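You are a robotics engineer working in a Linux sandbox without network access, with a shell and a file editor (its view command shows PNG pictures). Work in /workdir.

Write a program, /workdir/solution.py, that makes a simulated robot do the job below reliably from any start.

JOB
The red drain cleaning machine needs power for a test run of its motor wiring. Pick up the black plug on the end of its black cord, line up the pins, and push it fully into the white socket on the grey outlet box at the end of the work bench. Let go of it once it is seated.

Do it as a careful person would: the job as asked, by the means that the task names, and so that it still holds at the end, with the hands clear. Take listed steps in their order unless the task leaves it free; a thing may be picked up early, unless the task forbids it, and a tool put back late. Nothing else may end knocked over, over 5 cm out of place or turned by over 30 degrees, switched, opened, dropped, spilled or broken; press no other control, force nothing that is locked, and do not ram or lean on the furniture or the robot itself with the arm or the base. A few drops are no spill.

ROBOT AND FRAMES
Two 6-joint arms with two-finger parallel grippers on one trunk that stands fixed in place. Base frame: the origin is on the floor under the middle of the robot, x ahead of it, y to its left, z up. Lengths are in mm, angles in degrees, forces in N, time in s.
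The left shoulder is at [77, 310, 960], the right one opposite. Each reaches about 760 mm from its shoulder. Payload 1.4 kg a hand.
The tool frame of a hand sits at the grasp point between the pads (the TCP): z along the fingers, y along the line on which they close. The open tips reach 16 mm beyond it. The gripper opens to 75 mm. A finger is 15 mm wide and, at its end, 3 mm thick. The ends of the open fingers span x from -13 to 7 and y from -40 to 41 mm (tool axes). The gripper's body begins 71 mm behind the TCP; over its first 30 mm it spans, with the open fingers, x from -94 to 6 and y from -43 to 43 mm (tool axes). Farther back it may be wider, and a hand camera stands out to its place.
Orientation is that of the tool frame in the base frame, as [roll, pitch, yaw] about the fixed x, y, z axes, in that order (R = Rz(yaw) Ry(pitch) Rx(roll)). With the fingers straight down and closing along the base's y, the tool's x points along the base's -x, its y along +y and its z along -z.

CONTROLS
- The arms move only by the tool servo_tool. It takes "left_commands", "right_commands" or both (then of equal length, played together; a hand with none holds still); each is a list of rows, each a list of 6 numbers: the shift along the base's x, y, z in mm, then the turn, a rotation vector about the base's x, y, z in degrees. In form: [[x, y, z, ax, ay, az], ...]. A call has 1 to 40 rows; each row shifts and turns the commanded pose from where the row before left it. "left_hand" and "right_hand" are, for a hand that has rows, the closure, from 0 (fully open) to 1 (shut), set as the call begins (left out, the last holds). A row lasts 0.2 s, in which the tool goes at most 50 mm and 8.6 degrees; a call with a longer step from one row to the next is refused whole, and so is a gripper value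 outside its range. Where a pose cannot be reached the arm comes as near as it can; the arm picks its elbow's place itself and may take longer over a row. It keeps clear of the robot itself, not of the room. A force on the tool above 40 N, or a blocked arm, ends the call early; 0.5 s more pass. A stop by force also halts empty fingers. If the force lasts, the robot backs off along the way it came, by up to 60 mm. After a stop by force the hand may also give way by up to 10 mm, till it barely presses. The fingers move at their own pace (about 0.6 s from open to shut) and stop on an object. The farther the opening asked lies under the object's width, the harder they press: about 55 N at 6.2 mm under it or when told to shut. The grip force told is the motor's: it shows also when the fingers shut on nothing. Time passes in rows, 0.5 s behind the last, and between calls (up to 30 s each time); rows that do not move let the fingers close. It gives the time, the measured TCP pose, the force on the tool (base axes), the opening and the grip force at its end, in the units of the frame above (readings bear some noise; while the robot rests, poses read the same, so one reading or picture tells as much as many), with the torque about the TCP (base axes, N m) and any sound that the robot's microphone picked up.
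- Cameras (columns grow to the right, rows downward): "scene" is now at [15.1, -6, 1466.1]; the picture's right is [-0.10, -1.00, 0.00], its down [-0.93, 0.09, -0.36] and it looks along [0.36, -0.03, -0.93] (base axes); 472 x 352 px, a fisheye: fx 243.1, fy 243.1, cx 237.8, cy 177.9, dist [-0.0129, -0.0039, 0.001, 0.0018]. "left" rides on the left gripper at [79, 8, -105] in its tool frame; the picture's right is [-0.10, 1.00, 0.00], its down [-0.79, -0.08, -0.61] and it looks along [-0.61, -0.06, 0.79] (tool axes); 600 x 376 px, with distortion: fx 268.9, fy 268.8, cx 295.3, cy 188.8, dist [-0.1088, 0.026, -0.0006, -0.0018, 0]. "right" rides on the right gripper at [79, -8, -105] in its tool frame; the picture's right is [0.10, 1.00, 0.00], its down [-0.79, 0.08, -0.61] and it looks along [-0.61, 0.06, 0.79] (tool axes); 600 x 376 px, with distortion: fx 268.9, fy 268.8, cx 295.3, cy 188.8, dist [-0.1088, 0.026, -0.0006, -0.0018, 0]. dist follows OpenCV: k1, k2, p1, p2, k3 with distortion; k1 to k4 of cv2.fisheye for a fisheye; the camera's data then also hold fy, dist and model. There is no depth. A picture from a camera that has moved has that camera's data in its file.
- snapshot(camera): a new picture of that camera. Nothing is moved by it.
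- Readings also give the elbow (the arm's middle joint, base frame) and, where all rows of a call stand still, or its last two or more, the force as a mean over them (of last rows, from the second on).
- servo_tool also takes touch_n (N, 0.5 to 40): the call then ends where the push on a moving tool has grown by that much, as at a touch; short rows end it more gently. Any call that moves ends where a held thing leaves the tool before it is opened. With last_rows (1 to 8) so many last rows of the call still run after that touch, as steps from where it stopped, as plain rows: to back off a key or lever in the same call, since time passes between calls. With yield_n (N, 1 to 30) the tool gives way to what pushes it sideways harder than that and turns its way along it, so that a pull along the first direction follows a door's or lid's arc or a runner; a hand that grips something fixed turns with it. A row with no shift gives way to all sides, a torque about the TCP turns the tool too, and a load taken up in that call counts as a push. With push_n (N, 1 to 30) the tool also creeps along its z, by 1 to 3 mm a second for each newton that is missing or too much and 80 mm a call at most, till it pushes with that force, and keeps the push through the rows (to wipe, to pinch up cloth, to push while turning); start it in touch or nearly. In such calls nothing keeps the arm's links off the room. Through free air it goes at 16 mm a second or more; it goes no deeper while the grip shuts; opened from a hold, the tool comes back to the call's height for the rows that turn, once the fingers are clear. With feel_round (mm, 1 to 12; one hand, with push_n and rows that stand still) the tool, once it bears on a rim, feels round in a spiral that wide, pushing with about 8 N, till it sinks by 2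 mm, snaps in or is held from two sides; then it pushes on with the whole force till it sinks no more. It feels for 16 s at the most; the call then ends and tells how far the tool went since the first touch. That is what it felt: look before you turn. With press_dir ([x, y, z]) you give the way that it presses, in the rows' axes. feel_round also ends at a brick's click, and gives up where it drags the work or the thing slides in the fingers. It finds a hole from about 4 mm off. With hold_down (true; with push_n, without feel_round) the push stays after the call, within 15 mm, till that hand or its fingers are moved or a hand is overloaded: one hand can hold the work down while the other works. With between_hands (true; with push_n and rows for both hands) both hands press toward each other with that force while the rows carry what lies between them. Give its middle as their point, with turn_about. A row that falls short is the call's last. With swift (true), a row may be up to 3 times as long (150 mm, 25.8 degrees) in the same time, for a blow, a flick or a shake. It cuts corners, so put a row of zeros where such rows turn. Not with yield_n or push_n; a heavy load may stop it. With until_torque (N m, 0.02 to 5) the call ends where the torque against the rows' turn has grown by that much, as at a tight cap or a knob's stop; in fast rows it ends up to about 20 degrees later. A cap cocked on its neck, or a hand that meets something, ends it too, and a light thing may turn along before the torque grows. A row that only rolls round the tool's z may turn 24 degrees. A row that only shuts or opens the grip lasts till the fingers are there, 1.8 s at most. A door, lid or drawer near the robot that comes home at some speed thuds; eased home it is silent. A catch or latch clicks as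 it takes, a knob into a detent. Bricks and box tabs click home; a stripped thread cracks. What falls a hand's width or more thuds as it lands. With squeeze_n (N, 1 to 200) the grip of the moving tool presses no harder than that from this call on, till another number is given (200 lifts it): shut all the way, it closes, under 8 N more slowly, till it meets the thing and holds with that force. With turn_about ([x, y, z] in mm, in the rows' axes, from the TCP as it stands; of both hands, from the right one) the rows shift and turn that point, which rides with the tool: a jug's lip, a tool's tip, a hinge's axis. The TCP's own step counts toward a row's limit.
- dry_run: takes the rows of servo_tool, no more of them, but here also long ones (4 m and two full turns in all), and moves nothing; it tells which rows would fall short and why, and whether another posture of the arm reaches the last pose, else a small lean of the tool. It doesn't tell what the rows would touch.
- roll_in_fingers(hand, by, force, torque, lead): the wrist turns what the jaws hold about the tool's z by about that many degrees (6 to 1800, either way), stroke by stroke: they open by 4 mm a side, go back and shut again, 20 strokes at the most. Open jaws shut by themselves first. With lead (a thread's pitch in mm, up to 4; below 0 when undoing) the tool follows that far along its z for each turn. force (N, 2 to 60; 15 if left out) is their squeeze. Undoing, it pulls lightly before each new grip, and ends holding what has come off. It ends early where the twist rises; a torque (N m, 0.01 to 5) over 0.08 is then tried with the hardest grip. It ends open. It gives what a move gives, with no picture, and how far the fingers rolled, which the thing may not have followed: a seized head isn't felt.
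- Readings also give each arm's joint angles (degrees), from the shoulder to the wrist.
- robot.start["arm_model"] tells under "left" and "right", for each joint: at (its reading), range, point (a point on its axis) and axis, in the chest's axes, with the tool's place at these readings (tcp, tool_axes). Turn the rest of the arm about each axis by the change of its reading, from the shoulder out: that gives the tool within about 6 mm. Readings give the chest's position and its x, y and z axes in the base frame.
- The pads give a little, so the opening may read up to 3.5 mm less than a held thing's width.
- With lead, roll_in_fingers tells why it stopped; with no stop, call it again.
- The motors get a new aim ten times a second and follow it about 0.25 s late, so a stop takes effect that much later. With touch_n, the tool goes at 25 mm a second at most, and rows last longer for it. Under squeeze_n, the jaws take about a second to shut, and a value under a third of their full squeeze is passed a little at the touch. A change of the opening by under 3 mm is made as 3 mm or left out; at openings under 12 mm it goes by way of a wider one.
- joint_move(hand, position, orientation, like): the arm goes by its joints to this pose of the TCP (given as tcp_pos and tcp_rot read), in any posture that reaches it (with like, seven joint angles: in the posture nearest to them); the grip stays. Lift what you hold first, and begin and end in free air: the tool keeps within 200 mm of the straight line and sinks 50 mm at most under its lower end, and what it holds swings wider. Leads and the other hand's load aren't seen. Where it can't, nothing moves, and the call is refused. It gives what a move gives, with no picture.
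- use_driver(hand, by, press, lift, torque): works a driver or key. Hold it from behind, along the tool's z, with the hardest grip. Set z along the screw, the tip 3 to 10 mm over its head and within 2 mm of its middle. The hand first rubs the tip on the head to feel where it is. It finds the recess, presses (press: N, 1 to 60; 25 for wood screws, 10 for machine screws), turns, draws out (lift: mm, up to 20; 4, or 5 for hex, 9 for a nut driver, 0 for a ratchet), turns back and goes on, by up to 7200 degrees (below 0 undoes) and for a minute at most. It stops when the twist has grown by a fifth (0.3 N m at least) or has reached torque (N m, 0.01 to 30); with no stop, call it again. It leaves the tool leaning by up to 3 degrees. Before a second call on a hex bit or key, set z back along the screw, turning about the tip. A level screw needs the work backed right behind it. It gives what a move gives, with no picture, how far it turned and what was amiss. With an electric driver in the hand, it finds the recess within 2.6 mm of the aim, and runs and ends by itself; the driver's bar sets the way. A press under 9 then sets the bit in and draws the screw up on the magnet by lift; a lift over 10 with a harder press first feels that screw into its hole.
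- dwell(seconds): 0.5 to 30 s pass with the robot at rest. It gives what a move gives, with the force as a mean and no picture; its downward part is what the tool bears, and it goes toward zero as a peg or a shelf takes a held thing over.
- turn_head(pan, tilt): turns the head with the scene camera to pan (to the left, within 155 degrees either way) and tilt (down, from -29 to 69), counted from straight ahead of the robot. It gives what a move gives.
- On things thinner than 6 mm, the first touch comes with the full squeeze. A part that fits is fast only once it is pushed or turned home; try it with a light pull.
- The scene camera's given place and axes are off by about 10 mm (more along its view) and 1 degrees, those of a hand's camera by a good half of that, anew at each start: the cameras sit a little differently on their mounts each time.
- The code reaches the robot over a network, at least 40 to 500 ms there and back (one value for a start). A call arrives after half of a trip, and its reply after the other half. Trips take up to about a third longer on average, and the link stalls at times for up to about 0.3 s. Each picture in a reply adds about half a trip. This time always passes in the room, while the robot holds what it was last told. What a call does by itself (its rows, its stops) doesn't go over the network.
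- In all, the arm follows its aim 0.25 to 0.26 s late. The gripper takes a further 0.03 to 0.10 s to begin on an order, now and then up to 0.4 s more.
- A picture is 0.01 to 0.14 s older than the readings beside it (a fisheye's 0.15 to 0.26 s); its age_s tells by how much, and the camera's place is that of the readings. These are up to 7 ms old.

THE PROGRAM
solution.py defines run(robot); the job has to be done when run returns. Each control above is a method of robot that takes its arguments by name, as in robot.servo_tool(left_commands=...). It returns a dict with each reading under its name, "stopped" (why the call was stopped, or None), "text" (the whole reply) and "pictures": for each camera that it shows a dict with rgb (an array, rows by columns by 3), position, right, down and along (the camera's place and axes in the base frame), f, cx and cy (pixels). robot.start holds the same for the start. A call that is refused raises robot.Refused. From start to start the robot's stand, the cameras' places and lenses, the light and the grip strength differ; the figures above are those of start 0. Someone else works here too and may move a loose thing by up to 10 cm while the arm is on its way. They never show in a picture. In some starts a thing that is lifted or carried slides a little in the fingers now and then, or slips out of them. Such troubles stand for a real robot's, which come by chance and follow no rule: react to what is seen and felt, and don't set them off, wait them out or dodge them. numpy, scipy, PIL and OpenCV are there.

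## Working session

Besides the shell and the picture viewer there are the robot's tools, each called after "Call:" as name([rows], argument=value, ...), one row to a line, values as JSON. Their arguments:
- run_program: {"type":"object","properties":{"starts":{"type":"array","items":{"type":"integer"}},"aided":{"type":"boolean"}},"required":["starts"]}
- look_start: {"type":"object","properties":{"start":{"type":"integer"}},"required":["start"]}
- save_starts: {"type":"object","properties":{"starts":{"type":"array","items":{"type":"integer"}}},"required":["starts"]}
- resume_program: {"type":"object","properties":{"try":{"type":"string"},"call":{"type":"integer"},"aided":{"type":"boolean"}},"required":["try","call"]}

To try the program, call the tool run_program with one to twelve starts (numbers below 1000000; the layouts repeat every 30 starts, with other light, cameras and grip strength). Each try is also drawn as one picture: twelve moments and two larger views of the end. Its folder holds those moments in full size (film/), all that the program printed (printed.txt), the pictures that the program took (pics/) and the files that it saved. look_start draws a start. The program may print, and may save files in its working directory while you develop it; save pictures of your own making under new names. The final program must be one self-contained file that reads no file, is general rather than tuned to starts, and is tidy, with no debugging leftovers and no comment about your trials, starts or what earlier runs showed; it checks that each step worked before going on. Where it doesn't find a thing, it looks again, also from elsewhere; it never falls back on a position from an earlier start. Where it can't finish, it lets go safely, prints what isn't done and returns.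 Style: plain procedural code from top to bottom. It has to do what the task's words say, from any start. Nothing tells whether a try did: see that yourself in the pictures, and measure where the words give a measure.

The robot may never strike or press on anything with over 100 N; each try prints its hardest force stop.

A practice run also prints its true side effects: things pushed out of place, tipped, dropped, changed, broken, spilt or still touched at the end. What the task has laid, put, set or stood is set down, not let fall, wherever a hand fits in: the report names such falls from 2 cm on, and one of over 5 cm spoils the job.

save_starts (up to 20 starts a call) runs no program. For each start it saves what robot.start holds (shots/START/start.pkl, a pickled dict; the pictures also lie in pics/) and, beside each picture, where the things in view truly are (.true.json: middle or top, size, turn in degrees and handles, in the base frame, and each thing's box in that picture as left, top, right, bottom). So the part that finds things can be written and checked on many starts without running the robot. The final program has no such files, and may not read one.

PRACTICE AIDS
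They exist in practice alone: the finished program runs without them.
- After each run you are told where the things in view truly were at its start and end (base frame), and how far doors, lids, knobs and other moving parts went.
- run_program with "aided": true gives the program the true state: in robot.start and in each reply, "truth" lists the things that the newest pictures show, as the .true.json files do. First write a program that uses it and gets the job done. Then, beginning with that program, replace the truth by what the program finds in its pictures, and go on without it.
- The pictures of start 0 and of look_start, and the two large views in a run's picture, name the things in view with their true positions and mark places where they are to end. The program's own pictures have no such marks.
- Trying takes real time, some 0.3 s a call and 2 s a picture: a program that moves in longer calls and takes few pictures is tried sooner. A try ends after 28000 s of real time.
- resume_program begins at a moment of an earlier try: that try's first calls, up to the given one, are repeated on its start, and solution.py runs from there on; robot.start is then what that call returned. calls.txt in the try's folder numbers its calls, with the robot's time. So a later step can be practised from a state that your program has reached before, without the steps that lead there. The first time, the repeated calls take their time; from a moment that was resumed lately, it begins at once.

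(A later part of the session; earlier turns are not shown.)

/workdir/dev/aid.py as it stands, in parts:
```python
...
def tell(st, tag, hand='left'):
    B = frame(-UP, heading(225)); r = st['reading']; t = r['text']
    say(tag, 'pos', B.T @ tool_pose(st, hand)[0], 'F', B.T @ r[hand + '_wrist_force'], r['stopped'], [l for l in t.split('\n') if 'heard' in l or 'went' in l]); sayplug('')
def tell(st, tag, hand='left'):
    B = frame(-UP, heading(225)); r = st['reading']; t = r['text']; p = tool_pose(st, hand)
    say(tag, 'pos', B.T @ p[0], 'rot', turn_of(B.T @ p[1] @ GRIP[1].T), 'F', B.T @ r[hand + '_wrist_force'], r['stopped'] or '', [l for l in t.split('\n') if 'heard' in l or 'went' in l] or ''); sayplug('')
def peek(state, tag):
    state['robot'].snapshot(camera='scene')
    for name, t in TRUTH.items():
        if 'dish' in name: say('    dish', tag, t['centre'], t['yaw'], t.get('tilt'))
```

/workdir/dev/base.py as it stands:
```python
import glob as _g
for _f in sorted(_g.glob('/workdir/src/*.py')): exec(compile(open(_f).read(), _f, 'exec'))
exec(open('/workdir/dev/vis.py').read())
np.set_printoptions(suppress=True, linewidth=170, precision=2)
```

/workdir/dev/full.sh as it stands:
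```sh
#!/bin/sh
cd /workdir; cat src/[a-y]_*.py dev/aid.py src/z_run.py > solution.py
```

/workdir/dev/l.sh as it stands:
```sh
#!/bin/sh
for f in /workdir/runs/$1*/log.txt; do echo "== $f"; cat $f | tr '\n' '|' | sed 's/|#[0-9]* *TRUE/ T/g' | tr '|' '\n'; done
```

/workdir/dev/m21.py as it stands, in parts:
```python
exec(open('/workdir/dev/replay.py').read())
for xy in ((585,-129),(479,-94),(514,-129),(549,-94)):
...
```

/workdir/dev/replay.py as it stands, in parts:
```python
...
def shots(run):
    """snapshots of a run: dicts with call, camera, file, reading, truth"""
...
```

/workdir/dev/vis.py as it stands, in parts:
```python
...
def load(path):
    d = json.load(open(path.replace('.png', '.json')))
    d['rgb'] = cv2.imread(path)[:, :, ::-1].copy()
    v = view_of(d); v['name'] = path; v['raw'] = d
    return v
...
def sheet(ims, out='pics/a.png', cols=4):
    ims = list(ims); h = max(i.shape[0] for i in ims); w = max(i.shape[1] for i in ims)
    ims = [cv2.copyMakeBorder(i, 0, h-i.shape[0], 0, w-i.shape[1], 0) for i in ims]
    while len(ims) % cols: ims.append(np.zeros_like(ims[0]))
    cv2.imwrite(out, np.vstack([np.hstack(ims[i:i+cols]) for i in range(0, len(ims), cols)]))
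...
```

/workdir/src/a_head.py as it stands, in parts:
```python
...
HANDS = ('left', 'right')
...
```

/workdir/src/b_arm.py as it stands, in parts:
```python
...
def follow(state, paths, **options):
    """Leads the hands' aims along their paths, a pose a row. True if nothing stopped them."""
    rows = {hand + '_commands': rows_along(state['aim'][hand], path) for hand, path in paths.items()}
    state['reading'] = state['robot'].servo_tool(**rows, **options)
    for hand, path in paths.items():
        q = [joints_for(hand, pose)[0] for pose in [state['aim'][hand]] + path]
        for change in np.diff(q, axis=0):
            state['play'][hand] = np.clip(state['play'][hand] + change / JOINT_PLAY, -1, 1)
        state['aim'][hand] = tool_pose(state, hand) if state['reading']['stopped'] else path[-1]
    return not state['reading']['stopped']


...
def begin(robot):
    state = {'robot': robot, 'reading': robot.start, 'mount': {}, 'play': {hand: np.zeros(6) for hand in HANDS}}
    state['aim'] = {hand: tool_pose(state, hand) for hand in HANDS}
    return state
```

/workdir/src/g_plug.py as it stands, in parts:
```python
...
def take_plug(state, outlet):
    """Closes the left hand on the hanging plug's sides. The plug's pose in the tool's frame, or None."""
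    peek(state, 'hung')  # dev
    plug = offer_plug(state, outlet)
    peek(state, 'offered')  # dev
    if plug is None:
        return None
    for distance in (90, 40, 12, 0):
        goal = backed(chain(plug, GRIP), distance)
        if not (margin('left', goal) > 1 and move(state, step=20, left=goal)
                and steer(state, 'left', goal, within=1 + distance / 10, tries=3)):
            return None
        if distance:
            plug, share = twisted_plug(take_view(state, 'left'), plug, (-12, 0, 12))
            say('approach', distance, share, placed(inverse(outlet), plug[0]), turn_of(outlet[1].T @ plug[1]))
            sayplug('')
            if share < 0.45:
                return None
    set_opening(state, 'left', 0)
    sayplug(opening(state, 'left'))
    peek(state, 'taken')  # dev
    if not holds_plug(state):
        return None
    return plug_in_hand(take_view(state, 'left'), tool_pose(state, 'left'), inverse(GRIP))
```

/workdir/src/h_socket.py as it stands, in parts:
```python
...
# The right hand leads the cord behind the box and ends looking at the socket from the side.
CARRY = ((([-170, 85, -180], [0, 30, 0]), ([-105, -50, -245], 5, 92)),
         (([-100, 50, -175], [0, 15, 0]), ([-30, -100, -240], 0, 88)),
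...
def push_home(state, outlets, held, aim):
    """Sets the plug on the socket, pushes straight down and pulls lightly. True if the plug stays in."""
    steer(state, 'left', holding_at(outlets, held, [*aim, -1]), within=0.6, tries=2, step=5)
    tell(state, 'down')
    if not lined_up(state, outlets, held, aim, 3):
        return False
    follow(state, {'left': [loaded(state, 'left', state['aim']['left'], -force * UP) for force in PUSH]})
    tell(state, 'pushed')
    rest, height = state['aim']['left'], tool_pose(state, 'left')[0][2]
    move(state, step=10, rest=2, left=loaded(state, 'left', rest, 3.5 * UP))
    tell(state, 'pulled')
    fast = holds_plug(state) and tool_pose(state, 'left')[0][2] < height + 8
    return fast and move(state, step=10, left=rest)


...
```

```bash
cd /workdir; dev/l.sh 037_start26 | awk -F'[# ]' '$2>=183 && $2<=208' | cut -c1-190; python3 - <<'E'
import pickle,glob
st,kw,log=pickle.load(open('/workdir/runs/037_start18/state.pkl','rb'))
for n,(name,k,rep) in enumerate(log):
    if 'heard' in rep['text']: print(n+1,{a:b for a,b in rep.items() if a not in('truth','text') and 'right' not in a and 'chest' not in a})
for f in sorted(glob.glob('/workdir/runs/03[47]*/state.pkl')):
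    st,kw,log=pickle.load(open(f,'rb'))
    print(f.split('/')[3],[(n+1,rep.get('heard')) for n,(name,k,rep) in enumerate(log) if 'heard' in rep['text']],[(n+1,rep['stopped']) for n,(name,k,rep) in enumerate(log) if rep['stopped']])
E
```

```text
#184   box right 0.71 [-0.0,0.1,0.1] [0.0,0.1,-0.0]
#184   side 0.93 [2.3,-1.2,-6.6] [0.6,0.1,0.1] -> [2.2,-1.3,-6.6] [0.6,0.1,0.1] T  [-0.7,0.7,-4.0] -133.00 1
#189   box right 0.71 [0.1,0.0,-0.1] [-0.0,0.0,0.0]
#189   side 0.89 [0.2,-1.0,-6.6] [0.8,-0.1,-0.5] -> [0.2,-1.4,-6.6] [0.8,-0.1,-0.5] T  [-2.8,1.4,-4.0] -132.00 1
#194   box right 0.73 [-0.2,-0.0,0.1] [-0.0,-0.1,-0.0]
#194   side 0.92 [0.8,0.4,-7.5] [0.1,-0.0,-0.1] -> [0.8,1.1,-6.3] [0.1,-0.0,-0.1] T  [-2.1,3.5,-3.0] -133.00 0
#196 down pos [-312.1,-461.2,-838.8] rot [4.5,-3.4,-0.8] F [-2.3,8.0,-2.5]   T  [-2.1,2.1,0.0] -133.00 0
#197 pushed pos [-309.9,-463.6,-841.6] rot [4.8,-3.6,-0.7] F [-3.7,2.1,-2.0]   T  [-0.7,-0.7,-2.0] -133.00 0
#198 pulled pos [-311.4,-464.6,-843.4] rot [5.1,-3.9,-0.7] F [-2.5,5.6,-0.6]   T  [-0.7,-0.7,-3.0] -133.00 0
#203   box left 0.67 [-4.9,-2.4,-3.5] [-0.2,-0.4,-0.2]
#203 sits 0.28 [-6.2,-0.0,-5.3] 1.76
#205   box left 0.64 [-2.5,0.5,-0.3] [0.0,0.2,-0.2]
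#205 sits 0.27 [-7.5,0.1,7.3] 2.15
#207   box left 0.50 [-1.2,-0.2,0.4] [0.4,1.3,-0.3]
#207 sits 0.18 [-6.5,0.0,4.5] 4.21
#207 take back 60.30 7.80
66 {'stopped': None, 'clock': 88.4, 'left_tcp_pos': [546.6, -104.8, 834.8], 'left_tcp_rot': [-175.4, 64.6, 140.9], 'left_wrist_force': [-6.1, 8.1, 4.2], 'left_wrist_torque': [-0.71, -0.68, 0.37], 'left_opening': 29.2, 'left_finger_force': 57.3, 'left_joint angles': [38.4, 52.1, 0.0, 86.6, -23.4, 84.7, -0.3], 'left_elbow': [239.2, 158.0, 1122.1], "left joints allow a turn about the tool's z of": [110.0, -120.0], 'head pan, tilt': [0.0, 52.0], 'heard': 'snap'}
034_start1 [(69, 'snap')] []
034_start14 [(61, 'snap')] []
034_start15 [(144, 'snap')] []
034_start16 [(54, 'snap')] []
034_start17 [(59, 'snap')] []
034_start2 [(55, 'snap')] []
034_start7 [(62, 'snap')] []
037_start18 [(66, 'snap')] []
037_start19 [(66, 'snap')] []
037_start20 [(97, 'snap')] []
037_start21 [(73, 'snap')] []
037_start22 [(97, 'snap')] []
037_start23 [(73, 'snap')] []
037_start24 [(70, 'snap')] []
037_start25 [] []
037_start26 [(335, 'snap')] []
037_start27 [(187, 'snap')] []
037_start28 [] []
037_start29 [(74, 'snap')] []
```

```bash
cd /workdir; python3 - <<'E'
def sub(f,a,b):
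    s=open(f).read(); assert a in s,(f,a); open(f,'w').write(s.replace(a,b))
sub('src/h_socket.py',"([-170, 85, -180], [0, 30, 0])","([-155, 90, -180], [0, 30, 0])")
sub('src/h_socket.py','''pushes straight down and pulls lightly. True if the plug stays in."""
''','''pushes straight down and pulls lightly. True if it snapped in and stays."""
    state['heard'] = ''
''')
sub('src/h_socket.py','''    tell(state, 'pushed')
''','''    tell(state, 'pushed')
    if 'snap' not in state['heard']:
        return False
''')
sub('src/b_arm.py','''    for hand, path in paths.items():
        q = [''','''    state['heard'] += state['reading'].get('heard') or ''
    for hand, path in paths.items():
        q = [''')
sub('src/b_arm.py',"""'mount': {}, 'play': {hand: np.zeros(6) for hand in HANDS}}
""","""'heard': '', 'mount': {}}
    state['play'] = {hand: np.zeros(6) for hand in HANDS}
""")
sub('src/g_plug.py',"    peek(state, 'hung')  # dev\n","")
sub('src/g_plug.py',"    peek(state, 'offered')  # dev\n","")
E
dev/full.sh; cat > dev/s.py <<'E'
import sys,glob,re
for f in sorted(glob.glob('/workdir/runs/%s*/log.txt'%sys.argv[1]),key=lambda f:int(f.split('start')[1].split('/')[0])):
    L=open(f).read().split('\n'); o=[]
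    T=lambda i: L[i+1].split('TRUE')[1].strip().replace('.00','') if i+1<len(L) and 'TRUE' in L[i+1] else ''
    dish=[l.split()[-2].replace('.00','') for l in L if 'dish' in l]
    for i,l in enumerate(L):
        if ' down ' in l: o.append('D'+T(i))
        if ' pushed ' in l: o.append('SNAP' if 'snap' in l else 'no')
        if ' sits ' in l: o.append('s'+l.split()[2])
        if 'take back' in l or 'could not' in l or 'not found' in l: o.append(l)
        if ' hanging ' in l: o.append('h'+l.split()[2])
        if ' aside ' in l: o.append('a'+l.split()[2][:-3])
    print(f.split('/')[3][4:],' '.join(o),'| dish',' '.join(dish[:3]+dish[-1:]))
E
```

```text
(no output)
```

Call:
run_program(starts=[25,28,26,27,15,30,31,32,33,34,35,36], aided=true)

```text
start 25: the program ran to its end; ended at 120 s after 83 calls; force stops 0; side effects: none; picture: runs/038_start25/film.png
truly, at the start (base frame, mm): machine plug middle [605.0, 117.0, 772.0], turned 135.0 degrees; bench outlet middle [549.0, -94.0, 806.0], turned -135.0 degrees; outlet test button middle [569.0, -114.0, 808.0], slid to -0.0 (shut 0.0, open 2.0); outlet reset button middle [581.0, -125.0, 808.0], slid to -0.0 (shut 0.0, open 2.0)
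truly, at the end (base frame, mm): machine plug middle [549.0, -94.0, 834.0], turned -134.0 degrees; bench outlet middle [549.0, -94.0, 806.0], turned -135.0 degrees
truly, parts that move: outlet test button slides from 0 (shut) to 2 (open) mm: -0 at the start, -0 to -0 on the way, -0 at the end; outlet reset button slides from 0 (shut) to 2 (open) mm: -0 at the start, -0 to -0 on the way, -0 at the end; new motor pulley turns from 0 (shut) to 360 (open) degrees: 0 at the start, 0 to 0 on the way, 0 at the end; new motor hose barb turns from 0 (shut) to 3 (open) degrees: -0 at the start, -0 to -0 on the way, -0 at the end; new motor reset button slides from 0 (shut) to 3 (open) mm: -0 at the start, -0 to -0 on the way, -0 at the end; new motor direction switch turns from -24 (shut) to 24 (open) degrees: -0 at the start, -0 to -0 on the way, -0 at the end; new motor cord locknut turns from 0 (shut) to 3 (open) degrees: 0 at the start, 0 to 0 on the way, 0 at the end
The plug is seated in the socket.

start 28: the program ran to its end; ended at 129 s after 76 calls; force stops 0; side effects: none; picture: runs/038_start28/film.png
truly, at the start (base frame, mm): machine plug middle [605.0, 118.0, 772.0], turned 135.0 degrees; bench outlet middle [549.0, -94.0, 806.0], turned -135.0 degrees; outlet test button middle [569.0, -114.0, 808.0], slid to -0.0 (shut 0.0, open 2.0); outlet reset button middle [581.0, -125.0, 808.0], slid to -0.0 (shut 0.0, open 2.0)
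truly, at the end (base frame, mm): machine plug middle [549.0, -94.0, 834.0], turned -134.0 degrees; bench outlet middle [549.0, -94.0, 806.0], turned -135.0 degrees; outlet reset button middle [581.0, -125.0, 808.0], slid to -0.0 (shut 0.0, open 2.0); outlet test button middle [569.0, -114.0, 808.0], slid to -0.0 (shut 0.0, open 2.0)
truly, parts that move: outlet test button slides from 0 (shut) to 2 (open) mm: -0 at the start, -0 to -0 on the way, -0 at the end; outlet reset button slides from 0 (shut) to 2 (open) mm: -0 at the start, -0 to -0 on the way, -0 at the end; new motor pulley turns from 0 (shut) to 360 (open) degrees: 0 at the start, 0 to 0 on the way, 0 at the end; new motor hose barb turns from 0 (shut) to 3 (open) degrees: -0 at the start, -0 to -0 on the way, -0 at the end; new motor direction switch turns from -24 (shut) to 24 (open) degrees: -0 at the start, -0 to -0 on the way, -0 at the end; new motor reset button slides from 0 (shut) to 3 (open) mm: -0 at the start, -0 to -0 on the way, -0 at the end; new motor cord locknut turns from 0 (shut) to 3 (open) degrees: 0 at the start, 0 to 0 on the way, 0 at the end
The plug is seated in the socket.

start 26: the program ran to its end; ended at 104 s after 73 calls; force stops 0; side effects: none; picture: runs/038_start26/film.png
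truly, at the start (base frame, mm): machine plug middle [605.0, 118.0, 772.0], turned 135.0 degrees; bench outlet middle [549.0, -94.0, 806.0], turned -135.0 degrees; outlet test button middle [569.0, -114.0, 808.0], slid to -0.0 (shut 0.0, open 2.0); outlet reset button middle [581.0, -125.0, 808.0], slid to -0.0 (shut 0.0, open 2.0)
truly, at the end (base frame, mm): machine plug middle [549.0, -94.0, 834.0], turned -132.0 degrees; bench outlet middle [549.0, -94.0, 806.0], turned -135.0 degrees
truly, parts that move: outlet test button slides from 0 (shut) to 2 (open) mm: -0 at the start, -0 to -0 on the way, -0 at the end; outlet reset button slides from 0 (shut) to 2 (open) mm: -0 at the start, -0 to -0 on the way, -0 at the end; new motor pulley turns from 0 (shut) to 360 (open) degrees: 0 at the start, 0 to 0 on the way, 0 at the end; new motor hose barb turns from 0 (shut) to 3 (open) degrees: -0 at the start, -0 to -0 on the way, -0 at the end; new motor reset button slides from 0 (shut) to 3 (open) mm: -0 at the start, -0 to -0 on the way, -0 at the end; new motor cord locknut turns from 0 (shut) to 3 (open) degrees: 0 at the start, 0 to 0 on the way, 0 at the end
The plug is seated in the socket.

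start 27: the program ran to its end; ended at 191 s after 123 calls; force stops 0; side effects: none; picture: runs/038_start27/film.png
truly, at the start (base frame, mm): machine plug middle [605.0, 118.0, 772.0], turned 135.0 degrees; bench outlet middle [549.0, -94.0, 806.0], turned -135.0 degrees; outlet test button middle [569.0, -114.0, 808.0], slid to -0.0 (shut 0.0, open 2.0); outlet reset button middle [581.0, -125.0, 808.0], slid to -0.0 (shut 0.0, open 2.0)
truly, at the end (base frame, mm): machine plug middle [549.0, -94.0, 834.0], turned -134.0 degrees; bench outlet middle [549.0, -94.0, 806.0], turned -135.0 degrees; outlet reset button middle [581.0, -125.0, 808.0], slid to -0.0 (shut 0.0, open 2.0); outlet test button middle [569.0, -114.0, 808.0], slid to -0.0 (shut 0.0, open 2.0)
truly, parts that move: outlet test button slides from 0 (shut) to 2 (open) mm: -0 at the start, -0 to -0 on the way, -0 at the end; outlet reset button slides from 0 (shut) to 2 (open) mm: -0 at the start, -0 to -0 on the way, -0 at the end; new motor pulley turns from 0 (shut) to 360 (open) degrees: 0 at the start, 0 to 0 on the way, 0 at the end; new motor hose barb turns from 0 (shut) to 3 (open) degrees: -0 at the start, -0 to -0 on the way, -0 at the end; new motor reset button slides from 0 (shut) to 3 (open) mm: -0 at the start, -0 to -0 on the way, -0 at the end; new motor cord locknut turns from 0 (shut) to 3 (open) degrees: 0 at the start, 0 to 0 on the way, 0 at the end; new motor direction switch turns from -24 (shut) to 24 (open) degrees: -0 at the start, -0 to -0 on the way, -0 at the end
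The plug is seated in the socket.

start 15: the program ran to its end; ended at 107 s after 76 calls; force stops 0; side effects: none; picture: runs/038_start15/film.png
truly, at the start (base frame, mm): machine plug middle [605.0, 117.0, 772.0], turned 135.0 degrees; bench outlet middle [549.0, -94.0, 806.0], turned -135.0 degrees; outlet test button middle [569.0, -114.0, 808.0], slid to -0.0 (shut 0.0, open 2.0); outlet reset button middle [581.0, -125.0, 808.0], slid to -0.0 (shut 0.0, open 2.0)
truly, at the end (base frame, mm): machine plug middle [549.0, -94.0, 834.0], turned -133.0 degrees; bench outlet middle [549.0, -94.0, 806.0], turned -135.0 degrees; outlet test button middle [569.0, -114.0, 808.0], slid to -0.0 (shut 0.0, open 2.0); outlet reset button middle [581.0, -125.0, 808.0], slid to -0.0 (shut 0.0, open 2.0)
truly, parts that move: outlet test button slides from 0 (shut) to 2 (open) mm: -0 at the start, -0 to -0 on the way, -0 at the end; outlet reset button slides from 0 (shut) to 2 (open) mm: -0 at the start, -0 to -0 on the way, -0 at the end; new motor pulley turns from 0 (shut) to 360 (open) degrees: 0 at the start, 0 to 0 on the way, 0 at the end; new motor hose barb turns from 0 (shut) to 3 (open) degrees: -0 at the start, -0 to -0 on the way, -0 at the end; new motor direction switch turns from -24 (shut) to 24 (open) degrees: -0 at the start, -0 to -0 on the way, -0 at the end; new motor reset button slides from 0 (shut) to 3 (open) mm: -0 at the start, -0 to -0 on the way, -0 at the end; new motor cord locknut turns from 0 (shut) to 3 (open) degrees: 0 at the start, 0 to 0 on the way, 0 at the end
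The plug is seated in the socket.

start 30: the program ran to its end; ended at 110 s after 79 calls; force stops 0; side effects: none; picture: runs/038_start30/film.png
truly, at the start (base frame, mm): machine plug middle [641.0, 82.0, 772.0], turned 135.0 degrees; bench outlet middle [585.0, -129.0, 806.0], turned -135.0 degrees; outlet test button middle [605.0, -149.0, 808.0], slid to -0.0 (shut 0.0, open 2.0); outlet reset button middle [616.0, -160.0, 808.0], slid to -0.0 (shut 0.0, open 2.0)
truly, at the end (base frame, mm): machine plug middle [585.0, -129.0, 834.0], turned -135.0 degrees; bench outlet middle [585.0, -129.0, 806.0], turned -135.0 degrees; outlet test button middle [605.0, -149.0, 808.0], slid to -0.0 (shut 0.0, open 2.0)
truly, parts that move: outlet test button slides from 0 (shut) to 2 (open) mm: -0 at the start, -0 to -0 on the way, -0 at the end; outlet reset button slides from 0 (shut) to 2 (open) mm: -0 at the start, -0 to -0 on the way, -0 at the end; new motor pulley turns from 0 (shut) to 360 (open) degrees: 0 at the start, 0 to 0 on the way, 0 at the end; new motor hose barb turns from 0 (shut) to 3 (open) degrees: -0 at the start, -0 to -0 on the way, -0 at the end; new motor reset button slides from 0 (shut) to 3 (open) mm: -0 at the start, -0 to -0 on the way, -0 at the end; new motor cord locknut turns from 0 (shut) to 3 (open) degrees: 0 at the start, 0 to 0 on the way, 0 at the end
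The plug is seated in the socket.

start 31: the program ran to its end; ended at 105 s after 76 calls; force stops 0; side effects: none; picture: runs/038_start31/film.png
truly, at the start (base frame, mm): machine plug middle [535.0, 118.0, 772.0], turned 135.0 degrees; bench outlet middle [479.0, -94.0, 806.0], turned -135.0 degrees; outlet test button middle [499.0, -114.0, 808.0], slid to -0.0 (shut 0.0, open 2.0); outlet reset button middle [510.0, -125.0, 808.0], slid to -0.0 (shut 0.0, open 2.0); new motor cord locknut middle [674.0, -71.0, 859.0], turned to 0.0 degrees (shut 0.0, open 3.0); new motor pulley middle [679.0, -190.0, 835.0], turned to 0.0 degrees (shut 0.0, open 360.0); new motor box cover middle [695.0, -17.0, 862.0], turned -135.0 degrees
truly, at the end (base frame, mm): machine plug middle [479.0, -94.0, 834.0], turned -134.0 degrees; bench outlet middle [479.0, -94.0, 806.0], turned -135.0 degrees; outlet reset button middle [510.0, -125.0, 808.0], slid to -0.0 (shut 0.0, open 2.0); outlet test button middle [499.0, -114.0, 808.0], slid to -0.0 (shut 0.0, open 2.0); steel parts dish middle [686.0, 312.0, 777.0], turned -135.0 degrees
truly, parts that move: outlet test button slides from 0 (shut) to 2 (open) mm: -0 at the start, -0 to -0 on the way, -0 at the end; outlet reset button slides from 0 (shut) to 2 (open) mm: -0 at the start, -0 to -0 on the way, -0 at the end; new motor cord locknut turns from 0 (shut) to 3 (open) degrees: 0 at the start, 0 to 0 on the way, 0 at the end; new motor pulley turns from 0 (shut) to 360 (open) degrees: 0 at the start, 0 to 0 on the way, 0 at the end; new motor hose barb turns from 0 (shut) to 3 (open) degrees: -0 at the start, -0 to -0 on the way, -0 at the end; new motor reset button slides from 0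 (shut) to 3 (open) mm: -0 at the start, -0 to -0 on the way, -0 at the end; new motor direction switch turns from -24 (shut) to 24 (open) degrees: -0 at the start, -0 to -0 on the way, -0 at the end
The plug is seated in the socket.

start 32: the program ran to its end; ended at 118 s after 74 calls; force stops 0; side effects: none; picture: runs/038_start32/film.png
truly, at the start (base frame, mm): machine plug middle [570.0, 82.0, 772.0], turned 135.0 degrees; bench outlet middle [514.0, -129.0, 806.0], turned -135.0 degrees; outlet test button middle [534.0, -149.0, 808.0], slid to -0.0 (shut 0.0, open 2.0); outlet reset button middle [545.0, -161.0, 808.0], slid to -0.0 (shut 0.0, open 2.0); new motor cord locknut middle [709.0, -106.0, 859.0], turned to 0.0 degrees (shut 0.0, open 3.0); new motor box cover middle [730.0, -52.0, 862.0], turned -135.0 degrees; new motor pulley middle [715.0, -226.0, 835.0], turned to 0.0 degrees (shut 0.0, open 360.0)
truly, at the end (base frame, mm): machine plug middle [514.0, -129.0, 834.0], turned -134.0 degrees; bench outlet middle [514.0, -129.0, 806.0], turned -135.0 degrees; outlet reset button middle [545.0, -161.0, 808.0], slid to -0.0 (shut 0.0, open 2.0); outlet test button middle [534.0, -149.0, 808.0], slid to -0.0 (shut 0.0, open 2.0)
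truly, parts that move: outlet test button slides from 0 (shut) to 2 (open) mm: -0 at the start, -0 to -0 on the way, -0 at the end; outlet reset button slides from 0 (shut) to 2 (open) mm: -0 at the start, -0 to -0 on the way, -0 at the end; new motor cord locknut turns from 0 (shut) to 3 (open) degrees: 0 at the start, 0 to 0 on the way, 0 at the end; new motor pulley turns from 0 (shut) to 360 (open) degrees: 0 at the start, 0 to 0 on the way, 0 at the end; new motor hose barb turns from 0 (shut) to 3 (open) degrees: -0 at the start, -0 to -0 on the way, -0 at the end; new motor reset button slides from 0 (shut) to 3 (open) mm: -0 at the start, -0 to -0 on the way, -0 at the end; new motor direction switch turns from -24 (shut) to 24 (open) degrees: -0 at the start, -0 to -0 on the way, -0 at the end
The plug is seated in the socket.

start 33: the program ran to its end; ended at 119 s after 76 calls; force stops 0; side effects: none; picture: runs/038_start33/film.png
truly, at the start (base frame, mm): machine plug middle [605.0, 118.0, 772.0], turned 135.0 degrees; bench outlet middle [549.0, -94.0, 806.0], turned -135.0 degrees; outlet test button middle [569.0, -114.0, 808.0], slid to -0.0 (shut 0.0, open 2.0); outlet reset button middle [581.0, -125.0, 808.0], slid to -0.0 (shut 0.0, open 2.0)
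truly, at the end (base frame, mm): machine plug middle [549.0, -94.0, 834.0], turned -131.0 degrees; bench outlet middle [549.0, -94.0, 806.0], turned -135.0 degrees; outlet reset button middle [581.0, -125.0, 808.0], slid to -0.0 (shut 0.0, open 2.0); outlet test button middle [569.0, -114.0, 808.0], slid to -0.0 (shut 0.0, open 2.0)
truly, parts that move: outlet test button slides from 0 (shut) to 2 (open) mm: -0 at the start, -0 to -0 on the way, -0 at the end; outlet reset button slides from 0 (shut) to 2 (open) mm: -0 at the start, -0 to -0 on the way, -0 at the end; new motor pulley turns from 0 (shut) to 360 (open) degrees: 0 at the start, 0 to 0 on the way, 0 at the end; new motor hose barb turns from 0 (shut) to 3 (open) degrees: -0 at the start, -0 to -0 on the way, -0 at the end; new motor reset button slides from 0 (shut) to 3 (open) mm: -0 at the start, -0 to -0 on the way, -0 at the end; new motor direction switch turns from -24 (shut) to 24 (open) degrees: -0 at the start, -0 to -0 on the way, -0 at the end; new motor cord locknut turns from 0 (shut) to 3 (open) degrees: 0 at the start, 0 to 0 on the way, 0 at the end
The plug is seated in the socket.

start 34: the program ran to its end; ended at 146 s after 82 calls; force stops 0; side effects: none; picture: runs/038_start34/film.png
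truly, at the start (base frame, mm): machine plug middle [641.0, 82.0, 772.0], turned 135.0 degrees; bench outlet middle [585.0, -129.0, 806.0], turned -135.0 degrees; outlet test button middle [605.0, -149.0, 808.0], slid to -0.0 (shut 0.0, open 2.0); outlet reset button middle [616.0, -160.0, 808.0], slid to -0.0 (shut 0.0, open 2.0)
truly, at the end (base frame, mm): machine plug middle [585.0, -129.0, 834.0], turned -134.0 degrees; bench outlet middle [585.0, -129.0, 806.0], turned -135.0 degrees
truly, parts that move: outlet test button slides from 0 (shut) to 2 (open) mm: -0 at the start, -0 to -0 on the way, -0 at the end; outlet reset button slides from 0 (shut) to 2 (open) mm: -0 at the start, -0 to -0 on the way, -0 at the end; new motor pulley turns from 0 (shut) to 360 (open) degrees: 0 at the start, 0 to 0 on the way, 0 at the end; new motor hose barb turns from 0 (shut) to 3 (open) degrees: -0 at the start, -0 to -0 on the way, -0 at the end; new motor reset button slides from 0 (shut) to 3 (open) mm: -0 at the start, -0 to -0 on the way, -0 at the end; new motor cord locknut turns from 0 (shut) to 3 (open) degrees: 0 at the start, 0 to 0 on the way, 0 at the end; new motor direction switch turns from -24 (shut) to 24 (open) degrees: -0 at the start, -0 to -0 on the way, -0 at the end
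The plug is seated in the socket.

start 35: the program ran to its end; ended at 107 s after 76 calls; force stops 0; side effects: none; picture: runs/038_start35/film.png
truly, at the start (base frame, mm): machine plug middle [535.0, 117.0, 772.0], turned 135.0 degrees; bench outlet middle [479.0, -94.0, 806.0], turned -135.0 degrees; outlet test button middle [499.0, -114.0, 808.0], slid to -0.0 (shut 0.0, open 2.0); outlet reset button middle [510.0, -125.0, 808.0], slid to -0.0 (shut 0.0, open 2.0); new motor cord locknut middle [674.0, -71.0, 859.0], turned to 0.0 degrees (shut 0.0, open 3.0); new motor pulley middle [679.0, -191.0, 835.0], turned to 0.0 degrees (shut 0.0, open 360.0); new motor box cover middle [695.0, -17.0, 862.0], turned -135.0 degrees
truly, at the end (base frame, mm): machine plug middle [479.0, -94.0, 834.0], turned -136.0 degrees; bench outlet middle [479.0, -94.0, 806.0], turned -135.0 degrees; outlet reset button middle [510.0, -125.0, 808.0], slid to -0.0 (shut 0.0, open 2.0); outlet test button middle [499.0, -114.0, 808.0], slid to -0.0 (shut 0.0, open 2.0); steel parts dish middle [686.0, 311.0, 777.0], turned -135.0 degrees
truly, parts that move: outlet test button slides from 0 (shut) to 2 (open) mm: -0 at the start, -0 to -0 on the way, -0 at the end; outlet reset button slides from 0 (shut) to 2 (open) mm: -0 at the start, -0 to -0 on the way, -0 at the end; new motor cord locknut turns from 0 (shut) to 3 (open) degrees: 0 at the start, 0 to 0 on the way, 0 at the end; new motor pulley turns from 0 (shut) to 360 (open) degrees: 0 at the start, 0 to 0 on the way, 0 at the end; new motor hose barb turns from 0 (shut) to 3 (open) degrees: -0 at the start, -0 to -0 on the way, -0 at the end; new motor reset button slides from 0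 (shut) to 3 (open) mm: -0 at the start, -0 to -0 on the way, -0 at the end; new motor direction switch turns from -24 (shut) to 24 (open) degrees: -0 at the start, -0 to -0 on the way, -0 at the end
The plug is seated in the socket.

start 36: the program ran to its end; ended at 166 s after 118 calls; force stops 0; side effects: none; picture: runs/038_start36/film.png
truly, at the start (base frame, mm): machine plug middle [570.0, 82.0, 772.0], turned 135.0 degrees; bench outlet middle [514.0, -129.0, 806.0], turned -135.0 degrees; outlet test button middle [534.0, -149.0, 808.0], slid to -0.0 (shut 0.0, open 2.0); outlet reset button middle [545.0, -160.0, 808.0], slid to -0.0 (shut 0.0, open 2.0)
truly, at the end (base frame, mm): machine plug middle [514.0, -129.0, 834.0], turned -135.0 degrees; bench outlet middle [514.0, -129.0, 806.0], turned -135.0 degrees; outlet reset button middle [545.0, -160.0, 808.0], slid to -0.0 (shut 0.0, open 2.0); outlet test button middle [534.0, -149.0, 808.0], slid to -0.0 (shut 0.0, open 2.0)
truly, parts that move: outlet test button slides from 0 (shut) to 2 (open) mm: -0 at the start, -0 to -0 on the way, -0 at the end; outlet reset button slides from 0 (shut) to 2 (open) mm: -0 at the start, -0 to -0 on the way, -0 at the end; new motor direction switch turns from -24 (shut) to 24 (open) degrees: -0 at the start, -0 to -0 on the way, -0 at the end; new motor pulley turns from 0 (shut) to 360 (open) degrees: 0 at the start, 0 to 0 on the way, 0 at the end; new motor hose barb turns from 0 (shut) to 3 (open) degrees: -0 at the start, -0 to -0 on the way, -0 at the end; new motor reset button slides from 0 (shut) to 3 (open) mm: -0 at the start, -0 to -0 on the way, -0 at the end; new motor cord locknut turns from 0 (shut) to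 3 (open) degrees: 0 at the start, 0 to 0 on the way, 0 at the end
The plug is seated in the socket.
```

```bash
cd /workdir; python3 dev/s.py 038
```

```text
start15 a-4 h0.81 D[-0.7,-0.7,-2.0] -134 1 SNAP s0.67 s0.56 | dish -135 -135 -135 -135
start25 a-6 h0.76 h0.79 h0.82 D[0.0,0.0,-2.0] -134 1 SNAP s0.65 s0.54 | dish -135 -135 -135 -135
start26 a-4 h0.86 D[-0.7,-2.1,-2.0] -132 3 SNAP s0.61 s0.73 | dish -135 -135 -135 -135
start27 a-7 h0.86 h0.93 h0.92 D[0.7,-14.8,-2.0] -132 2 no D[0.0,0.0,-2.0] -134 0 SNAP s0.73 s0.66 | dish -135 -135 -135 -135
start28 a-2 h0.77 D[-0.7,-0.7,-2.0] -134 1 SNAP s0.67 s0.58 | dish -134 -134 -134 -134
start30 a-4 h0.83 h0.91 D[0.0,0.0,-2.0] -135 1 SNAP s0.73 s0.65 | dish -135 -135 -135 -135
start31 a-4 h0.80 D[0.0,0.0,-2.0] -134 1 SNAP s0.72 s0.66 | dish -135 -135 -135 -135
start32 a-3 h0.80 D[0.0,0.0,-2.0] -134 1 SNAP s0.77 s0.86 | dish -134 -134 -134 -134
start33 a-5 h0.77 D[-0.0,-1.4,-2.0] -131 2 SNAP s0.63 s0.52 | dish -134 -134 -134 -134
start34 a-6 h0.85 h0.84 D[0.7,-0.7,-2.0] -134 1 SNAP s0.71 s0.61 | dish -132 -132 -132 -132
start35 a-4 h0.95 D[0.0,0.0,-2.0] -136 1 SNAP s0.85 s0.68 | dish -135 -135 -135 -135
start36 a-8 h0.86 h0.84 D[-7.1,4.2,0.0] -133 1 no D[0.7,-0.7,-2.0] -135 1 SNAP s0.90 s0.89 s0.85 | dish -136 -137 -137 -137
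```

```bash
cd /workdir; dev/l.sh 038_start27 | grep -v dish | sed -n '5,42p' | cut -c1-180; dev/l.sh 038_start36 | grep -v dish | sed -n '5,50p' | cut -c1-180
```

```text
#22 hanging 0.86 [-91.4,-31.0,38.5] [-5.0,35.8,19.1] -9.76
#25 hanging 0.93 [-89.2,-41.7,43.0] [-3.0,37.5,31.3] 4.63
#28 hanging 0.92 [-88.9,-41.1,44.7] [-4.5,37.2,28.8] 13.76
#30 approach 90 0.95 [-155.4,132.8,-191.6] [-0.4,35.9,7.9] T  [-192.3,113.1,-188.0] -144.00 41
#32 approach 40 0.92 [-148.3,132.4,-194.8] [-0.8,36.0,9.3] T  [-191.6,113.8,-188.0] -144.00 41
#35 approach 12 0.89 [-146.9,133.7,-196.5] [0.7,36.0,9.5] T  [-191.6,113.8,-188.0] -144.00 41 T 29.30 [-193.7,111.7,-186.0] -146.00 41
#42 held 0.96 [1.5,1.6,3.8] [1.5,0.1,0.2] -3.35
#51   box 0.65 [27.0,10.0,-19.4] [1.8,-2.5,-0.4]
#56 held 0.82 [1.8,1.3,3.3] [1.3,0.3,0.8] -3.84
#56   box 0.70 [4.1,-2.2,-1.8] [0.6,0.3,-1.3]
#57   box 0.39 [17.4,-1.0,14.6] [3.1,-4.5,-2.6]
#61 held 0.75 [1.8,1.5,3.1] [1.3,0.1,0.9] -4.02
#61   box 0.62 [1.1,-8.7,1.4] [-0.1,-0.2,-0.7]
#62   box 0.39 [16.5,1.5,14.3] [3.0,-4.2,-2.9]
#66 held 0.77 [1.3,1.5,3.1] [1.2,0.2,0.9] -4.07
#66   box 0.62 [0.2,-0.1,0.4] [0.0,0.1,-0.4]
#67   box 0.39 [16.4,2.0,14.2] [2.8,-4.3,-3.1]
#68 held 0.78 [1.3,1.6,2.9] [1.0,0.2,1.0] -4.32
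#68   box 0.62 [-0.0,-0.3,0.1] [0.1,-0.0,-0.2]
#69   box 0.39 [16.3,2.0,14.3] [2.8,-4.3,-3.1]
#73   box 0.32 [17.7,1.8,13.4] [3.8,-3.5,-3.7]
#75   box 0.34 [17.5,2.0,13.5] [3.6,-3.8,-3.5]
#76   box 0.36 [22.9,10.3,10.0] [-0.3,-2.7,-8.3]
#77   box 0.34 [17.6,2.0,13.4] [3.6,-3.7,-3.5]
#79 down pos [-304.7,-476.0,-847.1] rot [1.5,-2.5,-3.3] F [-2.1,2.1,-2.7]   T  [0.7,-14.8,-2.0] -132.00 2
#80 pushed pos [-305.0,-477.0,-847.2] rot [2.4,-2.5,-2.7] F [-2.0,2.4,-1.6]  ['heard: click'] T  [-0.0,-15.6,-2.0] -132.00 1
#84 held 0.83 [1.9,1.8,3.3] [0.5,0.3,1.0] -4.00
#84   box 0.68 [-0.5,9.7,-3.4] [0.0,0.1,0.7]
#85   box 0.38 [15.8,2.4,13.9] [2.9,-4.0,-2.9]
#88 held 0.79 [1.7,1.8,3.0] [0.5,0.3,1.0] -4.28
#88   box 0.69 [-1.1,6.9,1.3] [1.7,0.3,1.2]
#89   box 0.37 [15.6,2.2,13.6] [2.9,-4.1,-2.9]
#91 held 0.72 [1.7,1.8,2.9] [0.4,0.3,0.9] -4.36
#91   box 0.69 [-0.3,-0.3,0.2] [0.2,-0.1,0.2]
#92   box 0.38 [15.0,1.9,13.8] [2.8,-4.2,-2.8]
#93 held 0.72 [1.9,1.7,3.0] [0.5,0.4,0.9] -4.26
#93   box 0.69 [0.0,-0.0,-0.0] [0.0,0.0,0.0]
#94   box 0.37 [15.1,1.7,13.7] [2.8,-4.2,-2.9]
#24 hanging 0.86 [-82.0,-36.1,53.3] [-9.5,31.9,19.6] 1.18
#27 hanging 0.84 [-81.0,-42.3,57.2] [-7.9,32.9,23.2] 14.28
#29 approach 90 0.94 [-171.2,99.8,-207.8] [-1.1,33.1,6.6] T  [-194.5,82.7,-206.0] -140.00 36
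#32 approach 40 0.92 [-168.9,99.4,-208.4] [-0.4,33.3,6.3] T  [-193.7,83.4,-206.0] -140.00 36
#36 approach 12 0.88 [-169.7,100.4,-209.8] [-0.1,33.1,5.7] T  [-193.7,83.4,-206.0] -140.00 36 T 29.20 [-192.3,83.4,-207.0] -142.00 36
#43 held 0.86 [-1.0,-1.0,-2.0] [-1.5,0.6,1.6] -9.70
#52   box 0.78 [8.6,13.8,-2.4] [-3.1,-1.3,2.4]
#56 held 0.71 [-1.2,-1.9,-0.1] [-3.8,1.7,1.8] -8.18
#56   box 0.69 [0.2,-3.3,1.7] [0.9,-0.7,-1.1]
#57   box 0.72 [15.4,16.8,1.2] [-1.3,0.3,-5.6]
#57   side 0.87 [1.0,3.9,-49.5] [-2.8,1.8,1.7] -> [0.8,4.7,-52.3] [-9.6,1.7,1.9] T  [0.7,-2.1,-51.0] -134.00 12
#61 held 0.81 [-1.2,-1.8,0.1] [-4.4,1.2,1.8] -8.12
#61   box 0.44 [-7.6,-6.6,-4.8] [0.5,-0.2,0.0]
#62   box 0.70 [0.3,0.2,-0.0] [0.0,-0.0,-0.3]
#62   side 0.56 [8.9,7.4,-22.6] [-1.3,-0.3,-0.2] -> [8.8,-3.6,-29.9] [-1.0,-0.3,-0.2] T  [1.4,-1.4,-26.0] -132.00 3
#65 held 0.87 [-1.4,-1.4,0.1] [-5.0,1.1,1.8] -8.21
#65   box 0.38 [8.7,13.8,-3.7] [1.2,-0.7,0.4]
#66   box 0.69 [0.4,-0.5,-0.3] [0.2,0.1,0.1]
#66   side 0.66 [1.3,0.1,-27.1] [-0.3,-0.1,0.1] -> [1.3,-0.5,-27.6] [-1.2,-0.1,0.1] T  [-5.7,2.8,-23.0] -133.00 1
#70   box 0.69 [-0.1,0.4,0.0] [0.1,0.1,-0.3]
#70   side 0.76 [0.7,0.3,-7.7] [-0.3,0.0,0.0] -> [0.7,-1.1,-9.7] [-0.3,0.0,0.0] T  [-7.1,4.2,-4.0] -133.00 1
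#72 down pos [-278.9,-459.9,-830.2] rot [11.3,-2.9,0.7] F [-1.1,-0.9,-1.8]   T  [-7.1,4.2,0.0] -133.00 1
#73 pushed pos [-279.0,-459.8,-830.3] rot [11.6,-2.9,0.9] F [-1.7,-2.5,-0.3]   T  [-7.1,4.2,0.0] -133.00 1
#78 held 0.83 [-1.4,-1.0,0.8] [-7.3,0.9,1.7] -8.06
#78   box 0.44 [6.6,3.1,-8.9] [3.4,0.2,3.0]
#79   box 0.72 [-0.2,-0.7,0.1] [-0.1,-0.1,0.6]
#79   side 0.79 [-5.3,-3.5,-34.9] [-6.0,-0.2,-3.1] -> [-4.7,6.8,-37.4] [-3.3,-0.2,-3.1] T  [-6.4,6.4,-37.0] -133.00 1
#82 held 0.80 [-1.4,-0.6,0.6] [-7.6,1.1,1.5] -8.34
#82   box 0.45 [-5.0,-11.5,-4.4] [-0.1,-1.1,-0.3]
#83   box 0.70 [0.9,-0.5,-0.4] [0.2,0.2,-0.2]
#83   side 0.47 [4.9,10.7,-23.8] [0.1,1.1,0.2] -> [4.8,-3.3,-30.7] [1.2,1.0,0.2] T  [-0.7,0.7,-27.0] -136.00 3
#87 held 0.80 [-1.4,-0.3,0.7] [-8.1,1.0,1.5] -8.27
#87   box 0.49 [7.6,12.4,-4.2] [1.9,0.1,-0.6]
#88   box 0.69 [-0.6,0.2,0.3] [-0.1,-0.1,0.1]
#88   side 0.74 [-6.3,-13.7,-23.8] [-2.1,-0.0,0.6] -> [-6.4,4.9,-24.1] [-0.4,-0.1,0.6] T  [-3.5,3.5,-25.0] -136.00 2
#91 held 0.82 [-1.3,-0.3,0.6] [-8.4,1.3,1.3] -8.47
#91   box 0.71 [-1.6,10.2,-0.3] [-2.1,-0.1,0.1]
#92   box 0.69 [0.4,-0.1,-0.3] [0.1,0.1,-0.0]
#92   side 0.76 [2.5,-8.7,-28.4] [1.1,0.3,-0.4] -> [2.5,-0.6,-29.2] [1.1,0.3,-0.4] T  [2.8,-1.4,-29.0] -135.00 2
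#96   box 0.66 [0.9,-0.3,-0.3] [0.2,0.2,-0.3]
#96   side 0.94 [1.4,-0.2,-7.7] [-0.1,0.1,0.3] -> [1.4,-1.3,-9.5] [-0.1,0.1,0.3] T  [1.4,-1.4,-9.0] -136.00 1
#99   box 0.66 [-0.2,0.1,0.1] [-0.0,0.1,-0.1]
#99   side 0.96 [0.7,0.4,-6.8] [-0.6,-0.0,-0.1] -> [0.7,0.2,-7.4] [-0.5,-0.0,-0.1] T  [0.7,0.7,-6.0] -135.00 1
#101 down pos [-271.0,-464.6,-832.3] rot [12.2,-3.8,3.3] F [-1.6,-0.4,-1.6]   T  [0.7,-0.7,-2.0] -135.00 1
#102 pushed pos [-271.5,-464.7,-831.0] rot [12.1,-3.1,3.2] F [-3.0,3.1,-1.7]  ['heard: snap'] T  [0.0,0.0,0.0] -135.00 0
#103 pulled pos [-272.0,-465.3,-832.4] rot [12.3,-3.1,3.1] F [-3.1,0.3,-0.3]   T  [0.0,0.0,0.0] -135.00 0
```

```bash
cd /workdir; cat > dev/m30.py <<'E'
exec(open('/workdir/dev/replay.py').read())
ims=[]
for run,calls in (('038_start27',(57,73,56)),('038_start36',(57,61,65)),('038_start31',(None,))):
    st,S=shots(run); C={s['call']:s for s in S}
    for c in calls:
        if c is None: c=[s['call'] for s in S if s['camera']=='right'][4]
        im=cv2.imread(C[c]['file']); cv2.putText(im,'%s %d'%(run,c),(4,366),0,.7,(0,255,255),2); ims.append(im)
sheet(ims,cols=3)
E
python3 dev/m30.py; dev/l.sh 038_start27 | grep -v dish | sed -n '43,66p' | cut -c1-180
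```

```text
#98   box 0.49 [19.6,24.7,11.0] [1.7,-1.8,-3.0]
#98   side 0.89 [1.6,-1.5,-8.5] [0.5,0.1,0.1] -> [1.6,7.1,-10.7] [0.5,0.1,0.1] T  [0.0,1.4,-10.0] -134.00 1
#102   box 0.72 [12.9,-5.7,-9.0] [-1.3,1.9,-4.1]
#102   side 0.51 [1.1,0.4,-7.6] [-0.2,0.1,0.2] -> [1.1,-5.3,-7.7] [-0.2,0.1,0.2] T  [-1.4,-5.7,-7.0] -134.00 0
#106   box 0.72 [-0.4,0.1,0.2] [-0.0,-0.1,0.1]
#106   side 0.67 [1.0,0.6,-5.7] [-0.1,0.0,-0.0] -> [1.0,-0.1,-5.3] [-0.1,0.0,0.0] T  [0.0,0.0,-4.0] -134.00 0
#108 down pos [-306.5,-461.0,-847.0] rot [3.9,-2.7,-1.2] F [-1.5,5.7,-0.9]   T  [0.0,0.0,-2.0] -134.00 0
#109 pushed pos [-306.2,-461.8,-845.4] rot [3.6,-2.5,-1.3] F [-3.2,1.8,-2.1]  ['heard: snap'] T  [0.0,0.0,0.0] -134.00 0
#110 pulled pos [-307.2,-462.2,-847.1] rot [3.8,-2.7,-1.4] F [-2.7,-0.6,1.5]   T  [0.0,0.0,0.0] -134.00 0
#115   box 0.76 [-6.2,3.7,0.5] [-0.2,-0.3,-0.6]
#115 sits 0.73 [0.2,-0.3,-0.1] 0.39
#121   box 0.75 [0.0,0.7,-0.3] [-0.1,0.0,-0.3]
#121 sits 0.66 [-0.1,-0.1,-0.3] 0.14 T end [0.0,0.0,0.0] -134.00 0
```

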